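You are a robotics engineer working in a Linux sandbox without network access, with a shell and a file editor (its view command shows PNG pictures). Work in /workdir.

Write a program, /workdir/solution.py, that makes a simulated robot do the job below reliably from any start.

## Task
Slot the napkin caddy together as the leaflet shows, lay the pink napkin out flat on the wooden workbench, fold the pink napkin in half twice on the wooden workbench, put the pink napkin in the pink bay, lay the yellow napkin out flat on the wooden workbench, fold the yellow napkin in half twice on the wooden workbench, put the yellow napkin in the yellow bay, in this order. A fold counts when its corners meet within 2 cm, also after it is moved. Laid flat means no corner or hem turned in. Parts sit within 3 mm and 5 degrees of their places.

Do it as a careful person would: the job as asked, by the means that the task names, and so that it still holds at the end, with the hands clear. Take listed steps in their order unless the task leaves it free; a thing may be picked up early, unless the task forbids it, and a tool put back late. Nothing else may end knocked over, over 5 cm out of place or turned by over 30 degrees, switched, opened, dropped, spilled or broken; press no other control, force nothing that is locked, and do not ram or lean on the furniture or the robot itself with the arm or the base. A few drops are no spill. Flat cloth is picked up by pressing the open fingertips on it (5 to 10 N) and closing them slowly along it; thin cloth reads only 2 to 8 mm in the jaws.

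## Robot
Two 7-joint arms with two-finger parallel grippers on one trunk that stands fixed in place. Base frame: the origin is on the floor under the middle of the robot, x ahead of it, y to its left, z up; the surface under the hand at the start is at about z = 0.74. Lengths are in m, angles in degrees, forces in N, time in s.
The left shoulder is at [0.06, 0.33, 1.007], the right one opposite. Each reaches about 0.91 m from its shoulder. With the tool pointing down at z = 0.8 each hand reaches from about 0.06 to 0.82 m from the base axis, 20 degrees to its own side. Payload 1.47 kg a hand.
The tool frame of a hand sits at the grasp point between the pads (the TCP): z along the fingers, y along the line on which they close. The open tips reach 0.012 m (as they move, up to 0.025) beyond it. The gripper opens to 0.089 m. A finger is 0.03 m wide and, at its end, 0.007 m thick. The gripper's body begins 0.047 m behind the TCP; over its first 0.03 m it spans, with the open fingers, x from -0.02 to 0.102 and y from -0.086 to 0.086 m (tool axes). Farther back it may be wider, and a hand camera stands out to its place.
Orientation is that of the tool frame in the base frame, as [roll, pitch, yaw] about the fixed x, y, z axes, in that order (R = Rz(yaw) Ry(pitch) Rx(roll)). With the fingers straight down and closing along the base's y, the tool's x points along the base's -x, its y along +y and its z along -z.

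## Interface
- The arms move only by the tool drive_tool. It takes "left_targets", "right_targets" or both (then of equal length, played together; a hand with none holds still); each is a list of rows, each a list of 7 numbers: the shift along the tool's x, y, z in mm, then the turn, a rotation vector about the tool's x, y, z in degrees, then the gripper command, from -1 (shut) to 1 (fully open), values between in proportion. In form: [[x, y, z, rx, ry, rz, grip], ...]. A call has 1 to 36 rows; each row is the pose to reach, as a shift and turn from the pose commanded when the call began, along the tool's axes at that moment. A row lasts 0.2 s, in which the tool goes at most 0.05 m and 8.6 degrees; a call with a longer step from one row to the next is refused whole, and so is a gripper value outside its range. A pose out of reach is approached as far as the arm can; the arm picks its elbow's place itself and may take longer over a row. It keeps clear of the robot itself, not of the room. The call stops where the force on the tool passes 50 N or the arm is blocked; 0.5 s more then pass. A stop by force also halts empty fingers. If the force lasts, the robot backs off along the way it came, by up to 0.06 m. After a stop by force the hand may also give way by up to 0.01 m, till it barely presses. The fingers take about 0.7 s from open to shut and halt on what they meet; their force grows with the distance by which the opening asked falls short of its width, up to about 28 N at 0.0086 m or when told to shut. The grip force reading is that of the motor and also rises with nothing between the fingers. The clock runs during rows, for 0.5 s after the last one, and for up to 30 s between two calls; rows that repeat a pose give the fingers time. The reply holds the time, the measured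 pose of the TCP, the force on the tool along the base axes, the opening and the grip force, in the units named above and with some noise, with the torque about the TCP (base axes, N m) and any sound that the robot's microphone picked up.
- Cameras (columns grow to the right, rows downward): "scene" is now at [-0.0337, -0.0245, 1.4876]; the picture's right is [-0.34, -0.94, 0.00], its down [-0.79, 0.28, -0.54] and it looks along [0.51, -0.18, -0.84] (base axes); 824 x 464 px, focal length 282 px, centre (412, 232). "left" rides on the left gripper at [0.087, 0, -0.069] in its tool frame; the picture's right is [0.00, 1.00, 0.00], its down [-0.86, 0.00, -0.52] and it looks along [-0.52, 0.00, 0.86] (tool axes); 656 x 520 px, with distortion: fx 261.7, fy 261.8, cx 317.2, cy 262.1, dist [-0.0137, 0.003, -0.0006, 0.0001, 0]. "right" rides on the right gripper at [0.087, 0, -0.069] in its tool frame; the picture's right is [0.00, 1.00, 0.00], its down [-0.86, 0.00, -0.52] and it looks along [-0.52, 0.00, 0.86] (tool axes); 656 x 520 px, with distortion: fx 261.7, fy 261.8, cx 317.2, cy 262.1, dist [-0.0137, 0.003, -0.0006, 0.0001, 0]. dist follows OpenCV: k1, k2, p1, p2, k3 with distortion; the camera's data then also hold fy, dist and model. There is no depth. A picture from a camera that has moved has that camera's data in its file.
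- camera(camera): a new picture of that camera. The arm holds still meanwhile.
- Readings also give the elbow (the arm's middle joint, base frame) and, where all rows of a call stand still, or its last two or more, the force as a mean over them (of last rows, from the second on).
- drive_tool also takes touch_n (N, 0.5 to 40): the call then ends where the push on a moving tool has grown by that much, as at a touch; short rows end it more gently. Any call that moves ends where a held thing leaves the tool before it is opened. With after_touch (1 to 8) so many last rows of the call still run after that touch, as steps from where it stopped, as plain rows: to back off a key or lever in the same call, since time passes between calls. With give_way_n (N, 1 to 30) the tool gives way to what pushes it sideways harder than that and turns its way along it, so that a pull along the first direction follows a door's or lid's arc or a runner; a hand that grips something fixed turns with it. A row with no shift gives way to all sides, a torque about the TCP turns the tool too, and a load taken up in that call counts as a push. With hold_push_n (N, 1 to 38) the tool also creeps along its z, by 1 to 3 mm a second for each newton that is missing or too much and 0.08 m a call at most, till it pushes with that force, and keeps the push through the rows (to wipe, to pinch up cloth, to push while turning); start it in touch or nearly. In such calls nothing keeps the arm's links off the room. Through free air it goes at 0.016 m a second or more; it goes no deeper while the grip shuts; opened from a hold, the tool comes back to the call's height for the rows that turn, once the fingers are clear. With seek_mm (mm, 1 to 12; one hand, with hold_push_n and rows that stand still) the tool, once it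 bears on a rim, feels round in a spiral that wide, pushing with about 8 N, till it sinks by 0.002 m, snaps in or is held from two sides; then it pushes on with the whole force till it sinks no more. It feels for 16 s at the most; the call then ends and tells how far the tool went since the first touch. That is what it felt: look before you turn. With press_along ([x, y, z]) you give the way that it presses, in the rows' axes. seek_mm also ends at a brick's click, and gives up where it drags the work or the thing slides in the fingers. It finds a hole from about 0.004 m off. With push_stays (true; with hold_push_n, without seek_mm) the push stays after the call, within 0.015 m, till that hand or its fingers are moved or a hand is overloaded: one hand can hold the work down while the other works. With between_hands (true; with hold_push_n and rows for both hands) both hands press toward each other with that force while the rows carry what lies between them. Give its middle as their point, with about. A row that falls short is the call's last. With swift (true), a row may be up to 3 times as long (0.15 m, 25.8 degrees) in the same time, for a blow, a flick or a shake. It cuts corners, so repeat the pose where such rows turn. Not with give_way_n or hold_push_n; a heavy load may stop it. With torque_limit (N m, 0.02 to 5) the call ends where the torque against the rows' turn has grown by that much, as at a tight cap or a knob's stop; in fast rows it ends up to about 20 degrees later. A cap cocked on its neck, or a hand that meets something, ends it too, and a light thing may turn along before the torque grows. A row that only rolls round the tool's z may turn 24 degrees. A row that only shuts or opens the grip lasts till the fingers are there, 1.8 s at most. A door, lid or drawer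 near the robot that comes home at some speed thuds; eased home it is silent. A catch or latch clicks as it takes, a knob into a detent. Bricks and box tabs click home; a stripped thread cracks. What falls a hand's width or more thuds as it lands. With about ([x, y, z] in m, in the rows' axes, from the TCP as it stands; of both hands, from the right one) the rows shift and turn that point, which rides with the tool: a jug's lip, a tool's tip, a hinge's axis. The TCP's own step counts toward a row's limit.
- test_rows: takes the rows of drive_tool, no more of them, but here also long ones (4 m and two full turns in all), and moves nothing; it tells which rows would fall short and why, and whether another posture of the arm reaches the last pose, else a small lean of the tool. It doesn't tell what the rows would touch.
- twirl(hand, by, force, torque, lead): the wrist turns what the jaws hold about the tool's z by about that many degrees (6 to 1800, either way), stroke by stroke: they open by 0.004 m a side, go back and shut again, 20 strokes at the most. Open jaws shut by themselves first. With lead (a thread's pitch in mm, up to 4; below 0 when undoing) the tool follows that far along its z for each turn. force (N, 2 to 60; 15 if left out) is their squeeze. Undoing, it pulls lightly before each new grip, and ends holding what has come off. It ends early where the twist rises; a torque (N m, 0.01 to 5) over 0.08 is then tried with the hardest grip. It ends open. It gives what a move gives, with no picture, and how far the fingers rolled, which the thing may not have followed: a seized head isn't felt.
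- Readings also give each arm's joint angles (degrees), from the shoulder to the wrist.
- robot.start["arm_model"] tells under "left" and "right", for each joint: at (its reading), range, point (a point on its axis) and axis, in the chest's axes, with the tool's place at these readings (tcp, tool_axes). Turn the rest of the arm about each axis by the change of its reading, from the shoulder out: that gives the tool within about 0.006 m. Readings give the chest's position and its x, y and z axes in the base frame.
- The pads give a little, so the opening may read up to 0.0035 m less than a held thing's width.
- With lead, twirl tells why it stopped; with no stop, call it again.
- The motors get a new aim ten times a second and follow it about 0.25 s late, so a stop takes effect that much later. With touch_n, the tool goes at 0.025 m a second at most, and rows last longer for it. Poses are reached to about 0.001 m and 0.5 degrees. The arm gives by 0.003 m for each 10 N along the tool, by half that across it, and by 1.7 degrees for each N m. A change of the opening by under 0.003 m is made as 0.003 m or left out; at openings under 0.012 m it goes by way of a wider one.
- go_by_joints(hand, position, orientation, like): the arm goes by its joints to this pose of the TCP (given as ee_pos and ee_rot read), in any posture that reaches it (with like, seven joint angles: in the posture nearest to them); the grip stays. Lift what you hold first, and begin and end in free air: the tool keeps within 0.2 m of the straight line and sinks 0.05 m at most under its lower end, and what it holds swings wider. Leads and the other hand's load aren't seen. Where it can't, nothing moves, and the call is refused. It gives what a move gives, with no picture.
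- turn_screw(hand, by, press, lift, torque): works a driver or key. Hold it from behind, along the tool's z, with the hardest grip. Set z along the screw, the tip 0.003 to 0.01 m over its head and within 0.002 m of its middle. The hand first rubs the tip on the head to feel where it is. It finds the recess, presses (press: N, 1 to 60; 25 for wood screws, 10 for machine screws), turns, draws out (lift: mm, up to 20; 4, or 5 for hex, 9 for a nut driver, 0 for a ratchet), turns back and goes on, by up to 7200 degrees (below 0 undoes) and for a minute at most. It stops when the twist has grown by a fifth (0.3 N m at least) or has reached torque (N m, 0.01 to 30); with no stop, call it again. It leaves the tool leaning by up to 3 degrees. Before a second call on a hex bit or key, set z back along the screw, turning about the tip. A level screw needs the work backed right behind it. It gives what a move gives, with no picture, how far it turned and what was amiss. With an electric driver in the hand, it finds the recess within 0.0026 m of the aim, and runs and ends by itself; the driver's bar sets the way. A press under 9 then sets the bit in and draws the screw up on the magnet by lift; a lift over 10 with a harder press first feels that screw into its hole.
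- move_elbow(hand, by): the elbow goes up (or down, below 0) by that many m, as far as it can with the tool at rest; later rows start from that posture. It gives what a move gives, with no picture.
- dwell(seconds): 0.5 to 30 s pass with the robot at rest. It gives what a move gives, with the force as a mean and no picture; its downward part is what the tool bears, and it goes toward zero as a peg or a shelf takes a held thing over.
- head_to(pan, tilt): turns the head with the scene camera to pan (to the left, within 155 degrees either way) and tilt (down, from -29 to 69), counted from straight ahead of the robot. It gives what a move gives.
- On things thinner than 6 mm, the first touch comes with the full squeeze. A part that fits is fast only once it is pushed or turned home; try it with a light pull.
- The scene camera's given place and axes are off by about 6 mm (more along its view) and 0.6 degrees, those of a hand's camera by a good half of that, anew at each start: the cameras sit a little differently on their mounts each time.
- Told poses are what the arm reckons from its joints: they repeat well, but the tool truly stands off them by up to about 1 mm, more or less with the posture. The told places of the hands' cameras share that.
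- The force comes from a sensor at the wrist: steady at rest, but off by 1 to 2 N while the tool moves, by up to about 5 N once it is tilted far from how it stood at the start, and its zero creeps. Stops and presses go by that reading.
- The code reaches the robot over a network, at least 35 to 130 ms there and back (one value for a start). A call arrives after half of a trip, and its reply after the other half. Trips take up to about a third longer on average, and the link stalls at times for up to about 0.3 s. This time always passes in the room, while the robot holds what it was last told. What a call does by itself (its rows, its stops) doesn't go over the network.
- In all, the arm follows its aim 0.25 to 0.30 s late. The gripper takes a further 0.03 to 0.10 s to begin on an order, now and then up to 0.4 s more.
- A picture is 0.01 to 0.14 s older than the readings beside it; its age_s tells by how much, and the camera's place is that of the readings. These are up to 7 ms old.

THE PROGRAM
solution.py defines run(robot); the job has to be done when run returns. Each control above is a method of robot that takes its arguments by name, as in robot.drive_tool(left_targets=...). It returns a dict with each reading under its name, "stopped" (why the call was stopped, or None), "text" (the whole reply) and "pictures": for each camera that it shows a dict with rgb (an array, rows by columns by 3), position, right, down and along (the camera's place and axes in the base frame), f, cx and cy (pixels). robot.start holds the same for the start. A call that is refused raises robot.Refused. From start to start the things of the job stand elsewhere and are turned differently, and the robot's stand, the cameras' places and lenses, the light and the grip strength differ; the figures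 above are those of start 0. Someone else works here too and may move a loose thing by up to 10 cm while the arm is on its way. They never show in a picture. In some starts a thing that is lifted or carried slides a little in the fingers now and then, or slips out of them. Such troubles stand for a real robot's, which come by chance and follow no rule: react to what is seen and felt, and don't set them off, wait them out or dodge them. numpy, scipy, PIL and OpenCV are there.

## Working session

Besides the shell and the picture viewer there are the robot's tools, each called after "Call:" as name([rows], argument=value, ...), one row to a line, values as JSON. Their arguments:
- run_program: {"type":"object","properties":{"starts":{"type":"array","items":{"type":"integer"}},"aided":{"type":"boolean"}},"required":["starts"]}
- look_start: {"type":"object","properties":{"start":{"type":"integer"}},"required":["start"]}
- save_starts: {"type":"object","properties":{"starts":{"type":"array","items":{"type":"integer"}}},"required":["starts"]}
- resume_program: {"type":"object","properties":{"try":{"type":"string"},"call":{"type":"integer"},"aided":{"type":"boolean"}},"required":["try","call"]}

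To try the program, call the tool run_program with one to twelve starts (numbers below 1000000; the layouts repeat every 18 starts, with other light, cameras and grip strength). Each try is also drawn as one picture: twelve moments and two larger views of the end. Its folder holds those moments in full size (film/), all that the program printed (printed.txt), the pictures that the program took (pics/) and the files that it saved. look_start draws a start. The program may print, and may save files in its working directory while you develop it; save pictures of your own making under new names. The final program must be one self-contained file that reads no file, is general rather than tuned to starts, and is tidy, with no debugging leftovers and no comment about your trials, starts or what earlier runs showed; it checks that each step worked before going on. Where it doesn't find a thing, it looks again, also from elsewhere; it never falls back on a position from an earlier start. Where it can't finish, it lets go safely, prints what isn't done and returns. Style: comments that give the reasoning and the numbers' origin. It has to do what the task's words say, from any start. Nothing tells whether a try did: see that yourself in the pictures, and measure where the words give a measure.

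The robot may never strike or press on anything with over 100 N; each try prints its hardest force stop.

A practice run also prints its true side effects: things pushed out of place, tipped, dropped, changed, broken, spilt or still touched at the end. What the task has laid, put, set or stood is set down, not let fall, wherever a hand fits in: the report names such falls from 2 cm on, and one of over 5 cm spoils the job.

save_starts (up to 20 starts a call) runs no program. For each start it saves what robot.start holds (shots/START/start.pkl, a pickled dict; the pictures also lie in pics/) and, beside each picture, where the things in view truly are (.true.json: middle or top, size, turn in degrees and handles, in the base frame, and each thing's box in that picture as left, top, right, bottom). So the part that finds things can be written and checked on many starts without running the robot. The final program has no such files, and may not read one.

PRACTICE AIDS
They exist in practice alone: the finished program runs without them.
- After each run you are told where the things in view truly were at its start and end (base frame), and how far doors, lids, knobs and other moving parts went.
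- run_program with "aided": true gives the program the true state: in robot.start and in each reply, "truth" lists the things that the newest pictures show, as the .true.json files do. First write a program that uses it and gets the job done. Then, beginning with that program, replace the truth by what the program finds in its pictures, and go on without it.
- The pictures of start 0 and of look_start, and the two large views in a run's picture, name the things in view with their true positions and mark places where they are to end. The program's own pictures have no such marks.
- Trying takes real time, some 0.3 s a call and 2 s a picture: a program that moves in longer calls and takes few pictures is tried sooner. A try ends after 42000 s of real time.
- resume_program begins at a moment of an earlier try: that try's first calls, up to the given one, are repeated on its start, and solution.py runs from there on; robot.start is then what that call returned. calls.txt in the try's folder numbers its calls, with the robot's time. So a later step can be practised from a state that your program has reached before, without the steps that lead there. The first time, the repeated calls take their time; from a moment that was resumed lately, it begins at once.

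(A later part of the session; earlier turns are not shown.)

```bash
cd /workdir; cat dev/p8_fold.py
```

```text
HALF = NAPKIN / 2
# The way of a hem that is folded over: angle about the fold, share of the full radius, share of the hand's
# turn. It keeps inside the circle, since a taut flap would drag the lower half along.
ARC = ((10, 1, 0.05), (30, 0.97, 0.15), (55, 0.93, 0.3), (90, 0.85, 0.55), (120, 0.85, 0.8), (145, 0.9, 1), (160, 0.93, 1))
FACE_TILT = 70              # fingers this far from upright take an overhang by its faces
LAYER_EDGE = 0.025          # see corner_shade
EDGE_GAP = 0.004            # between the lower fingertip and the bench's edge


def fold_path(axis, radius, out, yaw, rolls, miss, drop):
    """Takes fingertips from one side of a fold's axis to the other. They end above the mirror place, shifted by miss."""
    path = [tip_pose(axis + radius * k * np.cos(np.radians(angle)) * out + miss * angle / 180, CLOTH_Z + radius * k * np.sin(np.radians(angle)),
                     yaw, 0, rolls[0] + share * (rolls[1] - rolls[0])) for angle, k, share in ARC]
    return path + [tip_pose(axis - radius * out + miss, CLOTH_Z + drop, yaw, 0, rolls[1])]


def undotted(top):
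    """The logarithm of a top view's brightness, with the dots wiped out."""
    light = ndimage.gaussian_filter(np.log(top.rgb.sum(2) + 1.0), 0.5)
    return ndimage.grey_opening(light, footprint=cv2.getStructuringElement(cv2.MORPH_ELLIPSE, (7, 7)))


def corner_shade(outline, folded, toward):
    """The steepest change of brightness, per mm, from 11 to 42 mm inside the corner that lies toward a direction.
    Smooth cloth stays under 2 %; the edge of a layer that falls short or is turned up makes 3 to 6 %."""
    slope = ndimage.gaussian_gradient_magnitude(undotted(outline.top), 1.2) * (ndimage.distance_transform_edt(outline.mask) > 5)
    axes = np.array([folded.ahead, folded.left])
    depths = np.mgrid[11:42, 11:42].reshape(2, -1).T / 1000
    return np.sort(outline.top.sample(slope, folded.middle + (folded.size / 2 - depths) * np.sign(axes @ toward) @ axes))[-25]


def first_fold(worker, colour, space, square, fussy):
    """Folds the far half toward the robot. The jaws close on the hem's lip from both sides without pressing on
    the bench, and carrying it over bends the lip back straight; a pinch would leave a crease that props
    the corners apart. Returns the strip's Rectangle."""
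    ahead, left, crease = square.ahead, square.left, HALF - LIP
    # Cloth shears easily, so a napkin often lies as a slight rhombus. Steering the hem makes up for half of
    # that; more would twist it, since the fold line turns along.
    aside = np.clip(0.25 * square.tips[:, 1] @ [-1, -1, 1, 1] - 0.0008, -0.004, 0.004)
    axes = abreast(square.middle + 0.001 * ahead, 0.80, NAPKIN - 0.04, CAMERAS_OUTWARD, square.yaw)
    worker.travel({h: pose(q[:2] + (crease + 0.003) * ahead, *q[2:6], PINCH_GAP) for h, q in axes.items()})
    low = BENCH + 0.0025 + tip_reach(PINCH_GAP)
    worker.move({h: [pose(z=low + 0.0035), pose(z=low), pose()] for h in HANDS}, step=0.02)
    worker.move({h: [pose(q[:2] + crease * ahead, gap=0)] for h, q in axes.items()})
    log('LIP', [worker.opening(h) for h in HANDS], 'aside', aside)
    if not holding(worker, HANDS) or abs(worker.opening("left") - worker.opening("right")) > 0.00025:     # one holds two layers
        let_go(worker, HANDS)
        raise Spoilt("the hem of the " + colour + " napkin could not be gripped")
    worker.move({h: fold_path(q[:2], crease, ahead, q[3], (0, 0), 0.002 * ahead + aside * left, 0.01) for h, q in axes.items()}, step=0.02)
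    let_go(worker, HANDS)
    worker.last_seen[colour] = square.middle - HALF / 2 * ahead
    outline = see_napkin(worker, colour, space, 0.3)
    strip = Rectangle(outline, square.yaw)
    # Corners that miss each other by 12 mm make the strip 6 mm too wide at that end.
    even = strip.fits([HALF, NAPKIN], 0.012, 0.01, 0.012) and np.abs(strip.end_spans(0) - 0.1265).max() < 0.0065
    log('NOTE shade1', [round(1000 * corner_shade(outline, strip, side * left - ahead)) for side in (1, -1)], even)
    if not even or (fussy and max(corner_shade(outline, strip, side * left - ahead) for side in (1, -1)) > LAYER_EDGE):
        raise Spoilt("the first fold of the " + colour + " napkin is uneven")
    return strip


def overhang(worker, colour, space, folded, turn, over):
    """Turns a folded napkin and slides it till it stands out over the bench's left edge. Returns the place
    just off that edge which is on the napkin's middle line, and the napkin's Rectangle."""
    size = folded.size[::-1] if turn else folded.size
    point, out = np.array([0, space.left]), np.array([0, 1.0])
    x = max(space.near + 0.11, 0.33)            # the arm folds no closer
    for attempt in range(5):
        by = heading(out) - 90 + turn - folded.yaw
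        goal = crossing(point + (over - size[1] / 2) * out, direction(heading(out) - 90), np.array([x, 0]), np.array([0, 1]))
        if attempt and abs(by) < 2 and abs((goal - folded.middle) @ out) < 0.003:
            return folded.middle + (EDGE_GAP - (folded.middle - point) @ out) * folded.left, folded
        # The tips stand along a strip; on a square they end up along the edge, well inside it.
        yaw = wound("left", goal, folded.yaw + by / 2 + 90 * (size[1] < 0.2 and not turn), 180) - by / 2
        slide(worker, "left", pose(folded.middle, 0, yaw, 0, 0, FULL_GAP), goal, by)
        worker.last_seen[colour], turn = goal, 0
        outline = see_napkin(worker, colour, space, 0.3)
        folded = Rectangle(outline, heading(out) - 90)
        if not folded.fits(size, [0.01, 0.025], 0.01, 0.018):
            break
        # What stands out droops and looks short, so the other end tells where the napkin lies.
        folded.middle, folded.size[1] = folded.middle + (size[1] - folded.size[1]) / 2 * folded.left, size[1]
        point, out = bench_edge(outline.top, np.array([0, 1])) or (point, out)
        space.left = point[1]
        log('EDGE', point, out, 'over', (folded.middle - point) @ out + size[1] / 2)
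    raise Spoilt("the folded " + colour + " napkin could not be slid to the bench's edge")


def face_grip(worker, place, out, sweep):
    """The left hand takes all layers of an overhang: the lower finger comes in 30 mm low, rises till it bears
    the cloth, and stays there while the upper one shuts. It ends the rise with a sweep outward, since a corner
    that hangs straight down would else be folded under. Returns the hand's yaw and whether it shut."""
    yaw = wound("left", place, heading(out) + 90)
    across = np.array([*(-np.cos(np.radians(FACE_TILT)) * out), np.sin(np.radians(FACE_TILT))])

    def lower_tip(back, below, gap):
        middle = np.array([*(place + back * out), BENCH + 0.001 - below]) + gap / 2 * across
        return tip_pose(middle, middle[2], yaw, 0, -FACE_TILT, gap, tip_reach(gap))

    outside = lower_tip(0.05, 0.03, 0.06)
    worker.park("right")
    worker.travel({"left": pose(outside, 0.9, *outside[3:])})
    worker.go("left", outside, lower_tip(0.02, 0.03, 0.06), step=0.03)
    rise = lower_tip(0, 0.03, 0.06), lower_tip(0, 0.014, 0.06), lower_tip(sweep, 0, 0.06)
    if worker.go("left", *rise, step=0.005, touch_n=8):
        return yaw, False
    worker.go("left", *(lower_tip(sweep, 0, gap) for gap in (0.045, 0.03, 0.014, 0, 0)))
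    log('FACE', worker.opening('left'))
    return yaw, True


def take_overhang(worker, colour, space, folded, turn, over, aside, sweep, layers):
    """Slides a folded napkin over the edge and grips it there, so far beside its middle toward the robot.
    Returns the place at the edge, the hand's yaw and the napkin's Rectangle."""
    for attempt in range(3):
        place, folded = overhang(worker, colour, space, folded, turn * (attempt == 0), over + 0.003 * attempt)
        place = place - aside * folded.ahead
        yaw, shut = face_grip(worker, place, folded.left, sweep)
        if shut and holding(worker, ["left"], layers):
            return place, yaw, folded
        doubled = shut and worker.opening("left") >= layers[1]          # a corner is folded under, and would stay so
        if shut:
            worker.go("left", *(pose(z=worker.aim["left"][2] + gap / 2, gap=gap) for gap in (0.014, 0.03)))
        worker.shift("left", [*(0.05 * folded.left), 0], step=0.02)
        worker.go("left", pose(z=0.9))
        if doubled:
            break
    raise Spoilt("the " + colour + " napkin could not be gripped at the bench's edge")


def second_fold(worker, colour, space, strip, fussy):
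    """Folds the strip's left half onto its right half. A pinch from above would miss the lower layer,
    so the end is taken by its faces at the bench's edge. Returns the square's Rectangle."""
    place, yaw, strip = take_overhang(worker, colour, space, strip, 0, 0.022, 0, 0, TWO_LAYERS)
    ahead, out, end_roll = strip.ahead, strip.left, 40
    *arc, end = fold_path(strip.middle, (place - strip.middle) @ out, out, yaw, (-FACE_TILT, end_roll), 0.007 * out, 0.014)
    worker.go("left", *arc, step=0.02, turn=6)
    worker.go("left", end, step=0.01)
    # The lower finger keeps its height while the jaws open, then slips out from under the hem.
    rise = np.sin(np.radians(end_roll)) / 2
    worker.go("left", *(pose(end[:2] - back * out, end[2] + gap * rise + up, gap=gap)
                        for gap, back, up in ((0.014, 0, 0), (0.03, 0, 0), (0.03, 0.02, 0.005), (0.03, 0.04, 0.085))), step=0.01)
    worker.last_seen[colour] = strip.middle - HALF / 2 * out
    outline = see_napkin(worker, colour, space, 0.3)
    square = Rectangle(outline, strip.yaw)
    # Layers that miss each other widen the square, or notch its corner.
    even = square.fits(HALF, 0.012, 0.007, 0.012) and max(square.end_spans(axis).max() for axis in (0, 1)) < HALF + 0.0075
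    log('NOTE shade', round(1000 * corner_shade(outline, square, -ahead - out)), even)
    if not even or (fussy and corner_shade(outline, square, -ahead - out) > LAYER_EDGE):
        raise Spoilt("the second fold of the " + colour + " napkin is uneven")
    return square


def hand_over(worker, depth):
    """Passes the napkin from the left hand to the right one, which alone reaches the bays. It hangs as a
    diamond with its corners on top; each hand comes in square to one of the two upper sides."""
    corner = np.array([0.42, max(0.05, worker.caddy.xy[1] + 0.25), 1.0])
    down_left, down_right = unit([0, 1, -1]), unit([0, -1, -1])

    def hold(hand, left, right, gap):
        tips = corner + left * down_left + right * down_right
        return tip_pose(tips, tips[2], CAMERAS_OUTWARD[hand], -45, 0, gap)

    peek(worker, 'lifted', 'left')
    worker.go("left", hold("left", 0.02, depth, 0), step=0.03)
    if not holding(worker, ["left"]):
        return False
    worker.travel({"right": hold("right", -0.05, 0.058, 0.07)})
    worker.go("right", hold("right", 0.018, 0.058, 0.07), step=0.02)
    peek(worker, 'around', 'right')
    worker.still({"right": [0, 0]})
    peek(worker, 'shut', 'right')
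    log('OVER', [worker.opening(h) for h in HANDS])
    # Fewer than four layers within 18 mm of the edge mean that the corners do not meet.
    passed = worker.opening("right") > FOUR_LAYERS[0]
    giver, way = ("left", down_right) if passed else ("right", down_left)
    worker.still({giver: [0.04]})
    worker.shift(giver, -0.06 * way)
    peek(worker, 'lgone', 'right')
    if passed:
        worker.go("right", tip_pose(corner[:2] + [0, -0.11], 0.98, CAMERAS_OUTWARD["right"]), step=0.025)
    worker.park(giver)
    peek(worker, 'upright', 'right')
    return passed and holding(worker, ["right"])


def bay_of(caddy, colour):
    """A bay's middle, and the way from the divider to it."""
    away = caddy.axes[:2, 0] * (1 if colour == "yellow" else -1)
    return caddy.xy + BAY_X * away, away


def bay_path(caddy, colour):
    """The way of drawing a hanging napkin in over one side of its bay that strains the wrist least, or None.
    The camera stays off the divider, and the fingers point back at the napkin, as they did when they took it."""
    middle, away = bay_of(caddy, colour)
    middle = middle - 0.006 * away          # the napkin is held that far beside its middle
    options = []
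    for side, winding in itertools.product((90, -90), (0, -360)):
        yaw = heading(-away) + winding
        ahead = direction(yaw + side)
        path = [tip_pose(middle + along * ahead, z, yaw, 0, lean_toward(-ahead, yaw, tilt)) for along, z, tilt in (
            (-0.16, 0.98, 0), (-0.16, 0.9, 0), (-0.12, 0.86, 0), (-0.07, 0.82, 8), (-0.01, 0.79, 16), (0.038, 0.768, 16))]
        if all(reach_left("right", q) > 0.005 and room_left("right", q) > 0.005 for q in path):
            strain = max(150, *(abs(q[3] - wrist_middle("right", q)) for q in path))
            options.append((strain + 100 * (side > 0), len(options), path))
    return min(options)[2] if options else None


def lay_in_bay(worker, colour):
    """Looks at the caddy on the way, then lays down what the right hand holds.
    Returns the direction in which it drew the napkin, or None if it could not."""
    path = bay_path(worker.caddy, colour)
    if path:
        worker.go("right", tip_pose((worker.caddy.xy + path[0][:2]) / 2, 0.99, path[0][3]), pose(), pose(), step=0.025)
        worker.caddy = base_in(worker.view("right"), worker.caddy) or worker.caddy
        peek(worker, 'turned', 'right')
        path = bay_path(worker.caddy, colour)
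        log('BAY', worker.caddy.origin, worker.caddy.yaw, path and path[-1])
    if not path or not holding(worker, ["right"]):
        return None
    worker.go("right", *path, step=0.025)
    peek(worker, 'laid', 'right')
    worker.go("right", pose(gap=0.014), pose(gap=0.028), pose(z=0.88), step=0.02)
    peek(worker, 'up', 'right')
    return unit(path[-1][:2] - path[0][:2])


def dotted(top):
    """Where a top view shows the napkins' dots, which are small spots at least 8 % paler than the cloth round
    them, and the hem beyond the last dots, which is much brighter than the bay's floor."""
    pale = ndimage.gaussian_filter(paleness(top.rgb), 1)
    labels, _ = ndimage.label(ndimage.white_tophat(pale, size=7) > 0.08)
    sizes = np.bincount(labels.ravel())
    near = ndimage.distance_transform_edt(~((sizes > 4) & (sizes < 60))[labels]) < 8
    dots, light = ndimage.distance_transform_edt(near) > 7, undotted(top)
    return dots | ndimage.binary_dilation(dots, iterations=5) & (light > np.median(light[dots]) - 0.27) if dots.any() else dots


def napkin_in_bay(worker, colour, height):
    """The outline of what lies in a bay, or None. Only the dots tell it from the floor."""
    middle, _ = bay_of(worker.caddy, colour)
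    view = worker.look("right", middle, height, wound("right", middle, worker.caddy.yaw + 90, 180))
    state(colour, 'INBAY')
    return napkin_outline(view, colour, middle, 0.13, BASE_Z + 0.007, dotted, least=0.002)


def put_in_bay(worker, colour, space, square, fussy):
    """Takes the folded napkin by all four layers close to its corners, so that they stay together, and lays
    it in its bay. If it does not lie there as a square with its corners together, it is taken out again."""
    depth, sweep = 0.015, 0.005
    place, yaw, square = take_overhang(worker, colour, space, square, -90, EDGE_GAP + sweep + depth, HALF / 2 - 0.02, sweep, FOUR_LAYERS)
    peek(worker, 'face', 'left')
    # Bending the gripped corner up past its yield creases all layers alike; in the bay they then point down together.
    worker.go("left", *(tip_pose(place - back * square.left, z, yaw, 0, roll) for back, z, roll in (
        (0, 0.752, -60), (0.006, 0.749, -20), (0.008, 0.748, 5), (0.03, 0.8, 0), (0.08, 0.88, 0))), step=0.022)
    drawn = lay_in_bay(worker, colour) if hand_over(worker, depth) else None
    if drawn is not None:
        middle, away = bay_of(worker.caddy, colour)
        for height in (0.3, 0.24):
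            outline = napkin_in_bay(worker, colour, height)
            square = outline and Rectangle(outline, worker.caddy.yaw)
            if square and np.linalg.norm(square.middle - middle) < 0.025 and square.fits(HALF, 0.014, 0.016, 0.016):
                log('NOTE shade bay', round(1000 * corner_shade(outline, square, drawn - away)))
                if not fussy or corner_shade(outline, square, drawn - away) < LAYER_EDGE:
                    return
        if outline:
            yaw = wound("right", middle, heading(-away))
            across = direction(yaw + 90)
            pinch(worker, {"right": (middle + (np.clip((outline.middle - middle) @ across, -0.02, 0.02) + 0.02) * across, across, yaw)}, 0.04, BASE_Z + 0.006)
    set_down(worker, colour, space)
    raise Spoilt("the " + colour + " napkin did not get into its bay folded")


def set_down(worker, colour, space):
    """Whatever cloth a hand still holds is laid on the bare bench; it may hang 0.27 below the fingertips."""
    for hand in HANDS:
        if worker.gap[hand] == 0 and holding(worker, [hand]):
            place = space.middle - [0, 0.07 * (hand == "right")]
            worker.park(other(hand))
            worker.go(hand, pose(z=1.1), pose(place - [0.04, 0], 1.08, CAMERAS_OUTWARD[hand], 0, 0), pose(place + [0.04, 0], 0.785), step=0.03)
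            worker.last_seen[colour] = place
            let_go(worker, [hand])
```

```bash
cd /workdir; cat dev/p2_camera.py dev/p3_hands.py; cat dev/p6_outline.py
```

```text
class Frame:
    """A rigid placement: an origin and three axes (columns) in the base frame."""

    def __init__(self, origin, axes):
        self.origin, self.axes = np.array(origin, float), axes

    @classmethod
    def level(cls, xy, z, yaw):
        return cls([xy[0], xy[1], z], turn_z(yaw))

    @property
    def xy(self):
        return self.origin[:2]

    @property
    def yaw(self):
        return heading(self.axes[:, 0])

    def out(self, local):
        return self.origin + np.asarray(local, float) @ self.axes.T

    def into(self, points):
        return (np.asarray(points, float) - self.origin) @ self.axes

    def nudged(self, six):
        """Shifted (mm) and turned (degrees) along and about its own axes."""
        return Frame(self.out(np.asarray(six[:3]) / 1000), self.axes @ Rotation.from_rotvec(six[3:], degrees=True).as_matrix())

    def carried(self, before, after):
        """Where this frame gets to if it rides on something that goes from before to after."""
        return Frame(after.out(before.into(self.origin)), after.axes @ before.axes.T @ self.axes)


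class View:
    """One picture with its camera: maps between base-frame points and pixels."""

    def __init__(self, picture, camera="scene", mount=np.zeros(6)):
        self.rgb, self.camera = picture["rgb"], camera
        axes = np.column_stack([picture["right"], picture["down"], picture["along"]])
        self.told = Frame(picture["position"], Rotation.from_matrix(axes).as_matrix())
        self.frame = self.told.nudged(mount)
        self.lens = np.array([[picture["f"], 0, picture["cx"]], [0, picture.get("fy", picture["f"]), picture["cy"]], [0, 0, 1]])
        self.dist = np.array(picture.get("dist", np.zeros(5)), float)
        self.smooth = cv2.GaussianBlur(self.rgb.astype(np.float32), (0, 0), 0.7)
        self.wood = wood_hue(self.rgb)

    def project(self, points):
        local = self.frame.into(points)
        depth = np.maximum(local[..., 2], 1e-4)
        x, y = np.clip(local[..., 0] / depth, -2, 2), np.clip(local[..., 1] / depth, -2, 2)
        k1, k2, p1, p2, k3 = self.dist
        r2 = x * x + y * y
        radial = 1 + r2 * (k1 + r2 * (k2 + r2 * k3))
        u = x * radial + 2 * p1 * x * y + p2 * (r2 + 2 * x * x)
        v = y * radial + p1 * (r2 + 2 * y * y) + 2 * p2 * x * y
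        return np.stack([u * self.lens[0, 0] + self.lens[0, 2], v * self.lens[1, 1] + self.lens[1, 2]], -1)

    def sees(self, pixels):
        """True where a pixel is in the picture and clear of the hand's own wide-open fingers."""
        u, v = pixels[..., 0], pixels[..., 1]
        inside = (u > 1) & (v > 1) & (u < self.rgb.shape[1] - 2) & (v < self.rgb.shape[0] - 2)
        if self.camera == "scene":
            return inside
        # The open fingers rise from row 440 to row 295, 85 to 190 px either side of the middle.
        side = np.abs(u - self.lens[0, 2])
        return inside & (v < 440) & ((v < 290) | (side < 75) | (side > 150 + 1.1 * (v - 290)))

    def rays(self, pixels):
        flat = cv2.undistortPoints(np.asarray(pixels, float).reshape(-1, 1, 2), self.lens, self.dist).reshape(-1, 2)
        return np.column_stack([flat, np.ones(len(flat))]) @ self.frame.axes.T

    def on_plane(self, pixels, z):
        rays = self.rays(pixels)
        return self.frame.origin + rays * ((z - self.frame.origin[2]) / rays[:, 2])[:, None]


class TopView:
    """A picture redrawn as a map of a level plane: rows run along x, columns along y."""

    def __init__(self, view, centre, half, z, cell=0.001):
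        self.view, self.cell, self.z = view, cell, z
        self.corner = np.asarray(centre[:2]) - half
        count = (2 * np.broadcast_to(half, 2) / cell).astype(int)
        grid = self.place(np.moveaxis(np.indices(count), 0, -1))
        pixels = view.project(np.dstack([grid, np.full(count, z)])).astype(np.float32)
        self.rgb = cv2.remap(view.rgb, pixels[..., 0], pixels[..., 1], cv2.INTER_CUBIC)
        self.seen = view.sees(pixels)
        self.wood = view.wood
        self.grid = grid

    def place(self, cells):
        return self.corner + np.asarray(cells) * self.cell

    def sample(self, image, places):
        cells = (np.asarray(places) - self.corner) / self.cell
        return ndimage.map_coordinates(image.astype(np.float32), np.moveaxis(cells, -1, 0), order=1)


def hues(rgb, blur=0.8):
    """Log ratios red/green and green/blue: shade leaves them alone, a colour cast only shifts them."""
    logs = np.log(cv2.GaussianBlur(rgb.astype(np.float32), (0, 0), blur) + 4.0)
    return logs[..., 0] - logs[..., 1], logs[..., 1] - logs[..., 2]


def wood_hue(rgb):
    """The bench's two ratios and its brightness in this picture; it is the commonest tan thing in view."""
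    red, green = hues(rgb)
    tan = (red > 0.05) & (red < 0.4) & (green > 0.18) & (green < 0.58) & (rgb.max(2) > 60)
    if tan.sum() < 500:
        return 0.2, 0.37, 130.0
    return np.median(red[tan]), np.median(green[tan]), np.median(rgb[..., 1][tan])


def colour_masks(rgb, wood):
    """Sorts pixels by their ratios, counted from the bench's: pink is at (+0.4, -0.55), yellow at
    (0, +0.5), teal at (-1, -0.3), white and grey at (-0.18, -0.31). The cuts lie half way."""
    red, green = hues(rgb)
    red, green, light = red - wood[0], green - wood[1], rgb[..., 1] / wood[2]
    lit = rgb.max(2) > 30
    plain = lit & (np.abs(red + 0.18) < 0.13) & (np.abs(green + 0.33) < 0.17)
    return {"pink": lit & (red - green > 0.45) & (red > 0.08),
            "yellow": lit & (red - green < -0.25) & (red > -0.2) & (green > 0.22),
            "teal": lit & (red < -0.55) & (green < 0),
            "wood": lit & (np.abs(red) < 0.13) & (np.abs(green) < 0.17),
            "white": plain & (light > 0.95),
            "grey": plain & (light <= 0.95)}


BENCH = 0.74
TRAVEL_Z = 0.93             # a board in the hand then clears the divider's top (0.848) by 15 mm
PARKING = {"left": pose((0.27, 0.47), 1.0, 110.0, 0, 0), "right": pose((0.27, -0.55), 1.0, -110.0, 0, 0)}


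def other(hand):
    return HANDS[hand == "left"]


def reach_left(hand, q):
    """Metres of reach to spare. From the arm model: the wrist's centre is 0.247 behind the TCP and
    0.076 beside the tool's axis, and upper arm and forearm span 0.645."""
    along = tool_axes(q)[:, 2]
    wrist = q[:3] - 0.247 * along - [*SHOULDER[hand], 1.007]
    return 0.645 - np.hypot(np.linalg.norm(wrist - (wrist @ along) * along) - 0.076, wrist @ along)


def room_left(hand, q):
    """Metres to spare toward the shoulder: the elbow folds no further than to 0.18 from it at the
    bench's level, and to 0.12 at 0.3 above."""
    wrist = q[:2] - 0.247 * tool_axes(q)[:2, 2]
    return np.linalg.norm(wrist - SHOULDER[hand]) - np.interp(q[2], (0.766, 1.05), (0.18, 0.12))


def reachable(hand, q, room=0.005):
    return reach_left(hand, q) > 0.008 and room_left(hand, q) > room and abs(q[3] - wrist_middle(hand, q)) < 168


def wound(hand, xy, yaw, period=360.0):
    """Of the yaws that differ by whole periods, the one that leaves the wrist most room."""
    middle = wrist_middle(hand, xy)
    return middle + wrap(yaw - middle, period)


def pose_of(hand, tool, gap=0.0):
    """The pose in which a hand's tool has that frame."""
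    yaw, pitch, roll = Rotation.from_matrix(tool.axes @ FINGERS_DOWN).as_euler("ZYX", degrees=True)
    return pose(tool.xy, tool.origin[2], wound(hand, tool.xy, yaw), pitch, -roll, gap)


def look_pose(hand, xy, height, yaw, pitch=13.0):
    """The camera above a place, or as near to that as the arm gets. Leaning by 13 degrees puts
    the place in the middle of that part of the picture which the fingers leave free."""
    q = pose(xy, BENCH + height, yaw, pitch, 0, FULL_GAP)
    q[:3] -= tool_axes(q) @ CAMERA_IN_TOOL
    while reach_left(hand, q) < 0.015:
        q[:2] += 0.01 * unit(SHOULDER[hand] - q[:2])
    while room_left(hand, q) < 0.01:
        q[0] += 0.01
    return q


class Worker(Arms):
    """The arms with their cameras, and what has been learnt about the bench so far."""

    def __init__(self, robot):
        super().__init__(robot)
        self.mounts = {camera: np.zeros(6) for camera in (*HANDS, "scene")}
        self.parked = set()
        self.caddy = None
        self.last_seen = {}
        self.astray = None          # where a part left the hand short of its seat

    def tool(self, hand):
        return Frame(self.at(hand)[:3], self.axes(hand))

    def view(self, camera):
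        return View(self.picture(camera), camera, self.mounts[camera])

    def travel(self, goals, height=TRAVEL_Z):
        """Empty hands go up, across and down to {hand: pose}."""
        self.parked -= set(goals)
        far = [h for h, q in goals.items() if np.linalg.norm(q[:2] - self.aim[h][:2]) > 0.1 or abs(q[3] - self.aim[h][3]) > 40]
        low = [h for h in goals if self.aim[h][2] < (height if h in far else min(height, goals[h][2])) - 0.01]
        if low:
            self.move({h: [pose(z=height)] for h in low})
        for h in far:
            self.swing(h, np.where(np.arange(7) == 2, max(height, goals[h][2]), goals[h]))
        return self.move({h: [pose(q, max(q[2], self.aim[h][2]), *q[3:]), q, q] for h, q in goals.items()})

    def park(self, *hands):
        goals = {h: PARKING[h] for h in hands if h not in self.parked}
        if goals:
            self.travel(goals)
            self.parked |= set(goals)

    def look(self, hand, xy, height, yaw, pitch=13.0):
        """A picture from above a place, with the other hand out of the way."""
        self.park(other(hand))
        self.travel({hand: look_pose(hand, xy, height, yaw, pitch)})
        return self.view(hand)


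NAPKIN = 0.2555             # side of a napkin, measured on one lying flat
DOT_PITCH = 0.00884         # its dots form a square lattice that runs along the diagonals


def fit_line(points):
    """Middle, direction (first to last point) and scatter of a run of points."""
    middle = points.mean(0)
    _, spread, axes = np.linalg.svd(points - middle, full_matrices=False)
    along = axes[0] * np.sign(axes[0] @ (points[-1] - points[0]) or 1.0)
    return middle, along, spread[1] / np.sqrt(len(points))


def crossing(point_a, along_a, point_b, along_b):
    return point_a + along_a * np.linalg.lstsq(np.column_stack([along_a, -along_b]), point_b - point_a, rcond=None)[0][0]


def paleness(rgb):
    """Peaks on the white dots of either napkin, whatever the shade."""
    red, green = hues(rgb, 0.6)
    return -np.abs(red - green)


class Outline:
    """A napkin's silhouette on a top view: points 1 mm apart, anticlockwise from above."""

    def __init__(self, top, mask):
        self.top, self.mask = top, mask
        contour = max(cv2.findContours(mask.astype(np.uint8), cv2.RETR_EXTERNAL, cv2.CHAIN_APPROX_NONE)[0], key=len)
        points = top.place(ndimage.gaussian_filter1d(contour[:, 0, ::-1].astype(float), 1.2, axis=0, mode="wrap"))
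        following = np.roll(points, -1, 0)
        area = np.sum(points[:, 0] * following[:, 1] - points[:, 1] * following[:, 0]) / 2
        points = points if area > 0 else points[::-1]
        loop = np.vstack([points, points[:1]])
        run = np.concatenate([[0], np.cumsum(np.linalg.norm(np.diff(loop, axis=0), axis=1))])
        self.points = np.column_stack([np.interp(np.arange(0, run[-1], 0.001), run, c) for c in loop.T])
        self.area = mask.sum() * top.cell ** 2
        self.middle = top.grid[mask].mean(0)
        self.dots = paleness(top.rgb)
        self.whole = not (ndimage.binary_dilation(mask, iterations=3) & ~top.seen).any()

    def run(self, start, stop):
        return self.points[np.arange(start, stop, 1 if stop > start else -1) % len(self.points)]

    def hem(self, index, reach=14):
        """The point of the outline at an index, and the outward normal there."""
        middle, along, _ = fit_line(self.run(index - reach, index + reach + 1))
        return middle, np.array([along[1], -along[0]])

    def leaves(self, start, out):
        """Where a straight way from inside leaves the cloth."""
        way = start + np.arange(0, 0.25, 0.001)[:, None] * out
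        return way[(self.top.sample(self.mask, way) > 0.5).argmin()]

    def touches(self, outline, within=0.015):
        return outline is not None and cKDTree(self.points).query(outline.points)[0].min() < within

    def rectangle(self):
        """The rectangle that the outline follows, with each side on the median of its stretch of
        outline. Returns its corners, anticlockwise, and how far each is from the cloth."""
        corners = cv2.boxPoints(cv2.minAreaRect(self.points.astype(np.float32) * 1000)).astype(float) / 1000
        corners = corners[np.argsort([heading(c - self.middle) for c in corners])]
        sides = []
        for a, b in zip(corners, np.roll(corners, -1, 0)):
            along, length = unit(b - a), np.linalg.norm(b - a)
            offset = self.points - a
            run, depth = offset @ along, offset @ [-along[1], along[0]]
            near = (np.abs(run / length - 0.5) < 0.38) & (depth < 0.03)
            if near.sum() < 20:
                sides.append((a, along))
                continue
            line = cv2.fitLine(self.points[near].astype(np.float32) * 1000, cv2.DIST_L1, 0, 0.01, 0.001).ravel()
            sides.append((line[2:] / 1000, line[:2]))
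        corners = np.array([crossing(*sides[k - 1], *sides[k]) for k in range(4)])
        return corners, cKDTree(self.points).query(corners)[0]

    def lattice(self, place, radius=0.011):
        """Direction (mod 90 degrees) and clearness of the dot lattice round a place."""
        offset = self.top.grid - place
        near = self.mask & (np.abs(offset).max(2) < 2.5 * radius)
        near &= ndimage.binary_erosion(self.mask, iterations=2)
        if near.sum() < 100:
            return 0.0, 0.0
        offset = offset[near]
        weight = np.exp(-(offset ** 2).sum(1) / (2 * radius ** 2))
        dots = self.dots[near] - np.average(self.dots[near], weights=weight)
        angles = np.arange(0, 180, 3.0)
        along = offset @ direction(angles)
        # A raised patch looks coarser and a sloping one finer, so three pitches are tried.
        waves = np.max([np.abs((weight * dots) @ np.exp(2j * np.pi * along / (DOT_PITCH * k))) for k in (0.88, 1.0, 1.12)], 0)
        both = np.sqrt(waves[:30] * waves[30:]) / np.sqrt(weight.sum() * (weight * dots ** 2).sum())
        return angles[both.argmax()], both.max()

    def corners(self):
        """Every sharp bend of the outline, with how much it looks like a corner of the cloth itself."""
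        back, ahead = np.roll(self.points, 25, 0) - self.points, np.roll(self.points, -25, 0) - self.points
        opening = np.degrees(np.arctan2(ahead[:, 0] * back[:, 1] - ahead[:, 1] * back[:, 0], (back * ahead).sum(1))) % 360
        smooth = ndimage.gaussian_filter1d(opening, 3, mode="wrap")
        found = []
        for index in np.flatnonzero((smooth == ndimage.minimum_filter1d(smooth, 41, mode="wrap")) & (smooth < 135)):
            first, second = fit_line(self.run(index - 10, index - 42)), fit_line(self.run(index + 10, index + 42))
            out = -unit(first[1] + second[1])
            near = self.run(index - 12, index + 13)
            index += int((near @ out).argmax()) - 12
            tip = self.points[index % len(self.points)]
            angle = np.degrees(np.arccos(np.clip(first[1] @ second[1], -1, 1)))
            rows, clear = self.lattice(tip - 0.024 * out)
            skew = [abs(wrap(heading(leg[1]) - rows - 45, 90)) for leg in (first, second)]
            found.append(dict(index=index % len(self.points), tip=tip, out=out, angle=angle, skew=skew, clear=clear,
                              blunt=(crossing(*first[:2], *second[:2]) - tip) @ out, rough=max(first[2], second[2])))
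        return found


def napkin_outline(view, colour, centre, half, z, allowed=None, cell=0.001, least=0.005):
    """The largest patch of a napkin's colour, with its white dots filled in; None if there is none."""
    top = TopView(view, centre, half, z, cell)
    mask = colour_masks(top.rgb, top.wood)[colour] & top.seen
    if allowed is not None:
        mask &= allowed(top)
    mask = mask.astype(np.uint8)
    mask = cv2.morphologyEx(mask, cv2.MORPH_CLOSE, cv2.getStructuringElement(cv2.MORPH_ELLIPSE, (7, 7)))
    mask = cv2.morphologyEx(mask, cv2.MORPH_OPEN, np.ones((3, 3), np.uint8))
    labels, count = ndimage.label(mask)
    if count == 0:
        return None
    sizes = np.bincount(labels.ravel())[1:]
    if sizes.max() < least / top.cell ** 2:
        return None
    return Outline(top, ndimage.binary_fill_holes(labels == sizes.argmax() + 1))


class Rectangle:
    """A flat or folded napkin: its middle, its size along its axes, and their yaw nearest to a guess."""

    def __init__(self, outline, yaw):
        corners, self.gaps = outline.rectangle()
        sides = np.roll(corners, -1, 0) - corners
        turns = np.array([wrap(heading(side) - yaw, 90) for side in sides])
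        self.yaw = yaw + np.average(turns, weights=np.linalg.norm(sides, axis=1))
        self.ahead, self.left = direction(self.yaw), direction(self.yaw + 90)
        self.middle = corners.mean(0)
        axes = np.column_stack([self.ahead, self.left])
        self.size = 2 * np.abs((corners - self.middle) @ axes).mean(0)
        self.points = (outline.points - self.middle) @ axes
        # Where the cloth reaches farthest along the diagonals: far left, far right, near left, near right.
        self.tips = self.points[(self.points @ [[1, 1, -1, -1], [1, -1, 1, -1]]).argmax(0)]
        beyond = (np.abs(self.points) - self.size / 2).max(1)
        self.bulge, self.dent = beyond.max(), -beyond.min()
        log('RECT', self.middle, round(self.yaw, 1), (self.size * 1000).round(1), (self.gaps * 1000).round(1), round(self.bulge * 1000, 1), round(self.dent * 1000, 1), 'spans', (1000 * np.array([self.end_spans(0), self.end_spans(1)])).round().ravel(), 'far', round(1000 * np.linalg.norm(self.tips[0] - self.tips[1]), 1))

    def span(self, axis, aside):
        """The cloth's extent along an axis, so far beside the middle."""
        band = self.points[np.abs(self.points[:, 1 - axis] - aside) < 0.008, axis]
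        return np.median(band[band > 0]) - np.median(band[band < 0]) if (band > 0).any() and (band < 0).any() else 0.0

    def end_spans(self, axis):
        """The extent along an axis close to either side, where the corners show in it."""
        return np.array([self.span(axis, side * (self.size[1 - axis] / 2 - 0.02)) for side in (1, -1)])

    def fits(self, size, under, over, rough):
        """True if no side is more than under or over a size, and the outline strays by no more than rough."""
        off = self.size - size
        return (off + under).min() > 0 and off.max() < over and max(self.gaps.max(), self.bulge, self.dent) < rough


def bench_edge(top, outward):
    """The edge of the bench's top that faces along a base axis, as a point and its outward normal, or None.
    Red less blue is over twice as high on the wood as on the floor, also where the wood is overexposed."""
    masks = colour_masks(top.rgb, top.wood)
    warmth = ndimage.gaussian_filter(top.rgb[..., 0].astype(float) - top.rgb[..., 2], 1)
    labels, count = ndimage.label(top.seen & (warmth > 0.58 * np.median(warmth[masks["wood"] & top.seen])))
    if count == 0:
        return None
    bench = labels == np.bincount(labels.ravel())[1:].argmax() + 1
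    depth = np.where(bench, top.grid @ outward, -np.inf)
    last = bench & (depth == depth.max(np.abs(outward).argmax(), keepdims=True))
    hidden = ndimage.binary_opening(masks["pink"] | masks["yellow"]) | ~top.seen
    points = top.grid[last & ~ndimage.binary_dilation(hidden, iterations=4, border_value=1)]
    inliers = points
    for tolerance in (0.01, 0.004, 0.002):
        if len(inliers) < 50:
            return None
        line = cv2.fitLine(inliers.astype(np.float32) * 1000, cv2.DIST_L1, 0, 0.01, 0.001).ravel().astype(float)
        point, normal = line[2:] / 1000, np.array([line[1], -line[0]])
        inliers = points[np.abs((points - point) @ normal) < tolerance]
    normal *= np.sign(normal @ outward)
    return (point + top.cell / 2 * normal, normal) if normal @ outward > 0.95 and len(inliers) > len(points) / 2 else None
```

```bash
cd /workdir; sed -n 1,260p dev/p7_flatten.py
```

```text
CLOTH_Z = BENCH + 0.002
PRESSED_Z = BENCH + TIP_REACH + 0.001       # the TCP while the fingertips stand on the cloth
PINCH_GAP = 0.03            # narrower jaws slip off the hem instead of buckling it
LIP = 0.0127                # a pinch leaves the hem creased this far in
SOUND_LIP = 0.0045          # least height: a lip stands 12 mm high, and 10 once ironed
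# What shut jaws read: empty under 0.3 mm, on one layer of cloth 1.4 to 1.8 by the grip's strength,
# on two layers 0.35 to 0.9 more, on four 3.1 to 3.6.
HOLDS = 0.0007
TWO_LAYERS, FOUR_LAYERS = (HOLDS, 0.0032), (0.0026, 0.0039)
PATIENCE = 6000             # s on the robot's clock after which no napkin is laid out anew


class Spoilt(Failed):
    """A step went wrong in a way that laying the napkin out anew can mend."""


def tip_pose(xy, z, yaw, pitch=0.0, roll=0.0, gap=0.0, reach=TIP_REACH):
    """The pose that brings the point between the fingertips, not the TCP, to a place."""
    q = pose(xy, z, yaw, pitch, roll, gap)
    q[:3] -= reach * tool_axes(q)[:, 2]
    return q


def lean_toward(way, yaw, degrees):
    """The roll that points the fingers a little along a level way that runs with the closing line."""
    return degrees * np.sign(direction(yaw - 90) @ way)


def off_caddy(worker, places, half=(0.19, 0.1)):
    return (np.abs((places - worker.caddy.xy) @ worker.caddy.axes[:2, :2]) > half).any(-1)


def workable(worker, hand, q):
    """In reach, with the fingers beside the caddy. The gripper's body, which spans 0.102 to the camera's
    side and begins 0.07 above the tips, clears the sides, but not the end boards' arches or the divider."""
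    turn = turn_z(q[3])[:2, :2].T
    fingers = q[:2] + box(0, 0, 0.02, 0.03) @ turn
    body = q[:2] + np.mgrid[-0.115:0.04:0.015, -0.06:0.07:0.015].reshape(2, -1).T @ turn
    clear = off_caddy(worker, fingers).all() and all(off_caddy(worker, body, half).all() for half in ((0.18, 0.065), (0.015, 0.1)))
    camera = q[:2] - CAMERA_IN_TOOL[0] * direction(q[3])
    crossed = np.linalg.norm([q[:2], camera] - SHOULDER[other(hand)], axis=1).min() < 0.175      # the robot would keep it off
    return reachable(hand, q, -0.01) and not crossed and (q[2] > 0.87 or clear)


class Space:
    """A stretch of bare bench: the x of the bench's near edge and of the stretch's far end,
    the y of its middle and of the bench's left edge, and the places that trays take up."""

    def __init__(self, near, end, y, left, trays):
        self.near, self.end, self.y, self.left, self.trays = near, end, y, left, trays
        self.other_napkin = np.inf          # the x at which it begins
        # A hem that is let go ends up to 0.035 beyond the jaws.
        self.release = min(near + NAPKIN - 0.015, end - 0.04)
        self.middle = np.array([self.release + 0.035 - NAPKIN / 2, y])

    def on_bench(self, place, margin):
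        """True if a fingertip can stand there: so far from the edges, and half its width from a tray's rim."""
        return place[0] > self.near + margin and place[1] < self.left - margin and self.trays.query(place)[0] > 0.015


def abreast(middle, z, width, yaws, turn=0.0):
    """Both hands side by side, the left one on the left; turned as a pair by an angle."""
    return {h: pose(middle + side * width / 2 * direction(90 + turn), z, yaws[h] + turn, 0, 0, 0) for h, side in zip(HANDS, (1, -1))}


CAMERAS_OUTWARD = {"left": 270.0, "right": -270.0}


def survey(worker):
    """Finds the bench's edges and the deepest stretch in front of the trays that both hands can work on."""
    for shift in (0, 0.1, -0.1):
        find_caddy(worker)
        xy = np.array([0.4, worker.caddy.xy[1] + 0.36])
        top = TopView(worker.look("left", xy + [0, shift], 0.5, 180), xy + [0, shift], np.array([0.3, 0.48]), BENCH, 0.002)
        near, left = bench_edge(top, np.array([-1, 0])), bench_edge(top, np.array([0, 1]))
        log('EDGES', near, left)
        if near is None or left is None:
            continue
        near, left = near[0][0], left[0][1]
        xs, ys = top.grid[..., 0], top.grid[..., 1]
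        floors = ndimage.binary_opening(colour_masks(top.rgb, top.wood)["grey"] & top.seen, iterations=3)
        floors &= (xs > near + 0.02) & (ys < left - 0.02)
        trays = ndimage.binary_dilation(floors, iterations=7)       # with their rims and what those hide
        blocked = trays | ~off_caddy(worker, top.grid)
        options = []
        for y in np.arange(xy[1] - 0.04, left - NAPKIN / 2 - 0.02, 0.01):
            space = Space(near, xs[blocked & (np.abs(ys - y) < NAPKIN / 2 + 0.015)].min(initial=near + 0.35), y, left, cKDTree(top.grid[trays]))
            stages = [abreast(np.array([x, y]), z, 0.22, CAMERAS_OUTWARD)
                      for x, z in ((near - 0.03, 0.93), (near + 0.035, PRESSED_Z), (near + NAPKIN, PRESSED_Z))]
            if space.end > near + NAPKIN - 0.005 and all(workable(worker, h, stage[h]) for stage in stages for h in HANDS):
                options.append((min(space.end, near + 0.3) - 0.05 * abs(y - xy[1]), len(options), space))
        if options:
            log('SPACE', vars(max(options)[2]))
            return max(options)[2]
    raise Failed("no room was found on the bench to spread a napkin")


def napkin_in(worker, view, colour, space, centre, half, cell=0.001, least=0.005):
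    def allowed(top):           # the bays have the napkins' colours, and so has the leaflet, which stands 0.56 back
        return off_caddy(worker, top.grid) & (top.grid[..., 0] < space.near + 0.55)
    return napkin_outline(view, colour, centre, half, CLOTH_Z, allowed, cell, least)


def napkin_places(worker, colour, space):
    """Where a napkin may be: where it was left, else as the head sees it, else as the hands see it from high up."""
    if colour in worker.last_seen:
        yield worker.last_seen[colour]
    worker.park(*HANDS)
    lookouts = (("left", (0.4, space.left - 0.2)), ("left", (0.65, space.left - 0.2)), ("right", (0.45, -0.25)))
    for view in itertools.chain([worker.view("scene")], (worker.look(h, xy, 0.5, wound(h, xy, 180)) for h, xy in lookouts)):
        outline = napkin_in(worker, view, colour, space, BENCH_MIDDLE, BENCH_HALF + [0.05, 0.1], 0.003)
        if outline is not None:
            yield outline.middle


def see_napkin(worker, colour, space, height=0.4):
    """A napkin's whole outline, from straight above."""
    for xy in napkin_places(worker, colour, space):
        for extra in (0, 0.04, 0.1):
            hand = "left" if xy[1] > -0.25 else "right"
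            outline = napkin_in(worker, worker.look(hand, xy, height + extra, wound(hand, xy, 180)), colour, space, xy, 0.3)
            if outline is None:
                break
            xy = worker.last_seen[colour] = outline.middle
            if outline.whole:
                state(colour, 'seen area %.3f' % (outline.area / NAPKIN ** 2))
                return outline
    raise Failed("the " + colour + " napkin was not found on the bench")


def slide(worker, hand, start, to, by=0.0):
    """Presses on the cloth and takes it along, also turning: it slips on the bench long before it does under the tips."""
    worker.park(other(hand))
    worker.travel({hand: pose(start, 0.81, *start[3:])})
    push = worker.push([hand], 5)
    worker.go(hand, pose(z=BENCH + 0.0035 + tip_reach(start[6])), step=0.02)
    worker.go(hand, *[pose()] * 6, pose(to, yaw=start[3] + by), hold_push_n=push, step=0.03, turn=6)
    worker.go(hand, pose(z=0.86))


def drag(worker, space, outline, way, by):
    """Slides a crumpled napkin by a shift, with the shut fingertips on its farthest part along a way."""
    inner = outline.top.grid[ndimage.binary_erosion(outline.mask, iterations=14)]
    for place in inner[np.argsort(-inner @ way)][::200]:
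        goal = np.clip(place + by, [space.near + 0.03, -np.inf], [np.inf, space.left - 0.03])
        for hand in sorted(HANDS, key=lambda h: np.linalg.norm(SHOULDER[h] - place)):
            start = pose(place, PRESSED_Z, wound(hand, place, 180, 180), 0, 0, 0)
            if space.on_bench(place, 0.02) and workable(worker, hand, start) and workable(worker, hand, pose(goal, *start[2:])):
                log('DRAG', hand, place, by)
                slide(worker, hand, start, goal)
                return outline.middle + goal - place
    raise Failed("no hand reaches a napkin")


def clear_space(worker, colour, later, space):
    """Slides the napkin whose turn is still to come behind the stretch where the other will be spread.
    If the two are crumpled up against each other, that other one is drawn away first."""
    for attempt in range(6):
        behind = see_napkin(worker, later, space)
        outline = napkin_in(worker, behind.top.view, colour, space, behind.middle, 0.3, least=0.001)
        lacking = space.release + 0.04 - behind.points[:, 0].min()
        if lacking < 0 and not behind.touches(outline):
            return
        if behind.touches(outline) and attempt % 3 < 2:
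            outline = see_napkin(worker, colour, space)
            if outline.area < 0.6 * NAPKIN ** 2:
                way = unit(unit(outline.middle - behind.middle) + 3 * (space.middle - outline.middle))
                worker.last_seen[colour] = drag(worker, space, outline, way, 0.07 * way)
                continue
        worker.last_seen[later] = drag(worker, space, behind, np.array([-1, 0]), np.array([max(lacking, 0) + 0.035, 0]))


def see_alone(worker, colour, later, space):
    """A napkin's outline, with the other one out of its way."""
    for cleared in (False, True):
        outline = see_napkin(worker, colour, space)
        behind = later and napkin_in(worker, outline.top.view, later, space, outline.middle, 0.3, least=0.001)
        space.other_napkin = behind.points[:, 0].min() if behind else np.inf
        if cleared or not (outline.touches(behind, 0.006) or space.other_napkin < space.release + 0.03):
            return outline
        clear_space(worker, colour, later, space)


def pinch(worker, spots, span=PINCH_GAP, floor=BENCH):
    """Each hand takes a loop of cloth at its {hand: (place on the edge, outward normal, yaw)}. The outer
    finger starts beside the cloth and sweeps in while the inner one stays, so that nothing is dragged.
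    The hand leans so that the outer tip is the lower one; level, it may skim over the hem. The jaws
    close in small steps, since the push is not kept up while they move."""
    empty = sorted(spots, key=lambda h: h in worker.parked)
    for wide, lean, push in ((span, 2, 10), (span + 0.012, 0, 12)):
        starts = {}
        for h in empty:
            place, out, yaw = spots[h]
            starts[h] = tip_pose(place - (wide / 2 - 0.002) * out, floor + 0.035, yaw, 0, lean_toward(-out, yaw, lean), wide)
        worker.travel(starts)
        push = worker.push(empty, push)
        worker.move({h: [pose(z=floor + 0.003 + tip_reach(wide))] for h in empty}, step=0.02)
        gaps = [wide, wide, *np.linspace(wide, 0.013, 6)[1:], 0, 0]
        worker.move({h: [pose(starts[h][:2] - (wide - g) / 2 * spots[h][1], gap=g) for g in gaps] for h in empty}, hold_push_n=push)
        worker.move({h: [pose(z=floor + 0.045, roll=0), pose()] for h in empty})
        log('PINCH', lean, [worker.opening(h) for h in spots])
        empty = [h for h in empty if worker.opening(h) < HOLDS]
        if not empty:
            return True
    return False


def holding(worker, hands, layers=(HOLDS, np.inf)):
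    return all(layers[0] < worker.opening(h) < layers[1] for h in hands)


def let_go(worker, hands):
    worker.still({h: [0.045] for h in hands})
    worker.move({h: [pose(z=max(worker.aim[h][2], 0.88))] for h in hands})


def corner_score(corner, leg=None):
    """1 for a right angle whose legs run as hems do, at 45 degrees to the dots; less for other bends."""
    sharp = np.clip((135 - corner["angle"]) / 35, 0, 1)
    hems = np.exp(-(np.array(corner["skew"]) / 16) ** 2)
    return sharp * (0.2 + 0.4 * (hems.mean() if leg is None else hems[leg]) + 0.4 * hems.prod() * (corner["angle"] > 65))


def lay_by_corner(worker, colour, space, outline, inset, chance):
    """Hangs the napkin by its likeliest corner, so that it falls open, and draws it out along the bench."""
    options = []
    for corner, hand, flip in itertools.product(outline.corners(), HANDS, (90, -90)):
        yaw = wound(hand, corner["tip"], heading(corner["out"]) + flip)
        turn = wrap(-90 - heading(corner["out"]))
        end = pose(space.middle + [0.01, -0.13], 0.785, yaw + turn, 0, 0, 0)
        begin = pose(end[:2] + [0, 0.4], 1.12, yaw + turn, 0, 0, 0)     # the diagonal is 0.36 long
        poses = pose(corner["tip"], PRESSED_Z, yaw, 0, 0, 0), begin, end
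        if space.on_bench(corner["tip"], 0.008) and all(workable(worker, hand, q) for q in poses):
            score = corner_score(corner) + 4 * np.linalg.norm(corner["tip"] - outline.middle) - abs(turn) / 500
            options.append((score + 2 * chance(), len(options), hand, corner, yaw, begin, end))
    if not options:
        way = space.middle - outline.middle
        worker.last_seen[colour] = drag(worker, space, outline, way, way + np.clip([chance(), chance()], -0.03, 0.03))
        return
    _, _, hand, corner, yaw, begin, end = max(options)
    log('ONE', inset, hand, corner['tip'], corner['angle'], corner['skew'], yaw, end[3] - yaw)
    worker.park(other(hand))
    if pinch(worker, {hand: (corner["tip"] - inset * corner["out"], corner["out"], yaw)}, 0.036):
        def on_way(share, z):
            return pose(begin[:2] + share * (end[:2] - begin[:2]), z)
        worker.go(hand, pose(outline.middle, 0.97), pose(z=1.12), begin, step=0.045)
        worker.go(hand, on_way(0.3, 1.06), on_way(0.55, 0.96), on_way(0.8, 0.85), end, step=0.04)
        worker.last_seen[colour] = space.middle
    let_go(worker, [hand])


def spot_beside(outline, index, way, inset):
    """The first place along the edge from a corner where the inner finger would stand on the cloth."""
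    for along in range(16, 70, 3):
        place, normal = outline.hem(index + way * along, 11)
        place = place - inset * normal
        finger = place - (PINCH_GAP + 0.001) * normal + np.linspace(-0.012, 0.012, 7)[:, None] * [-normal[1], normal[0]]
        if outline.top.sample(outline.mask, finger).mean() > 0.7:
```

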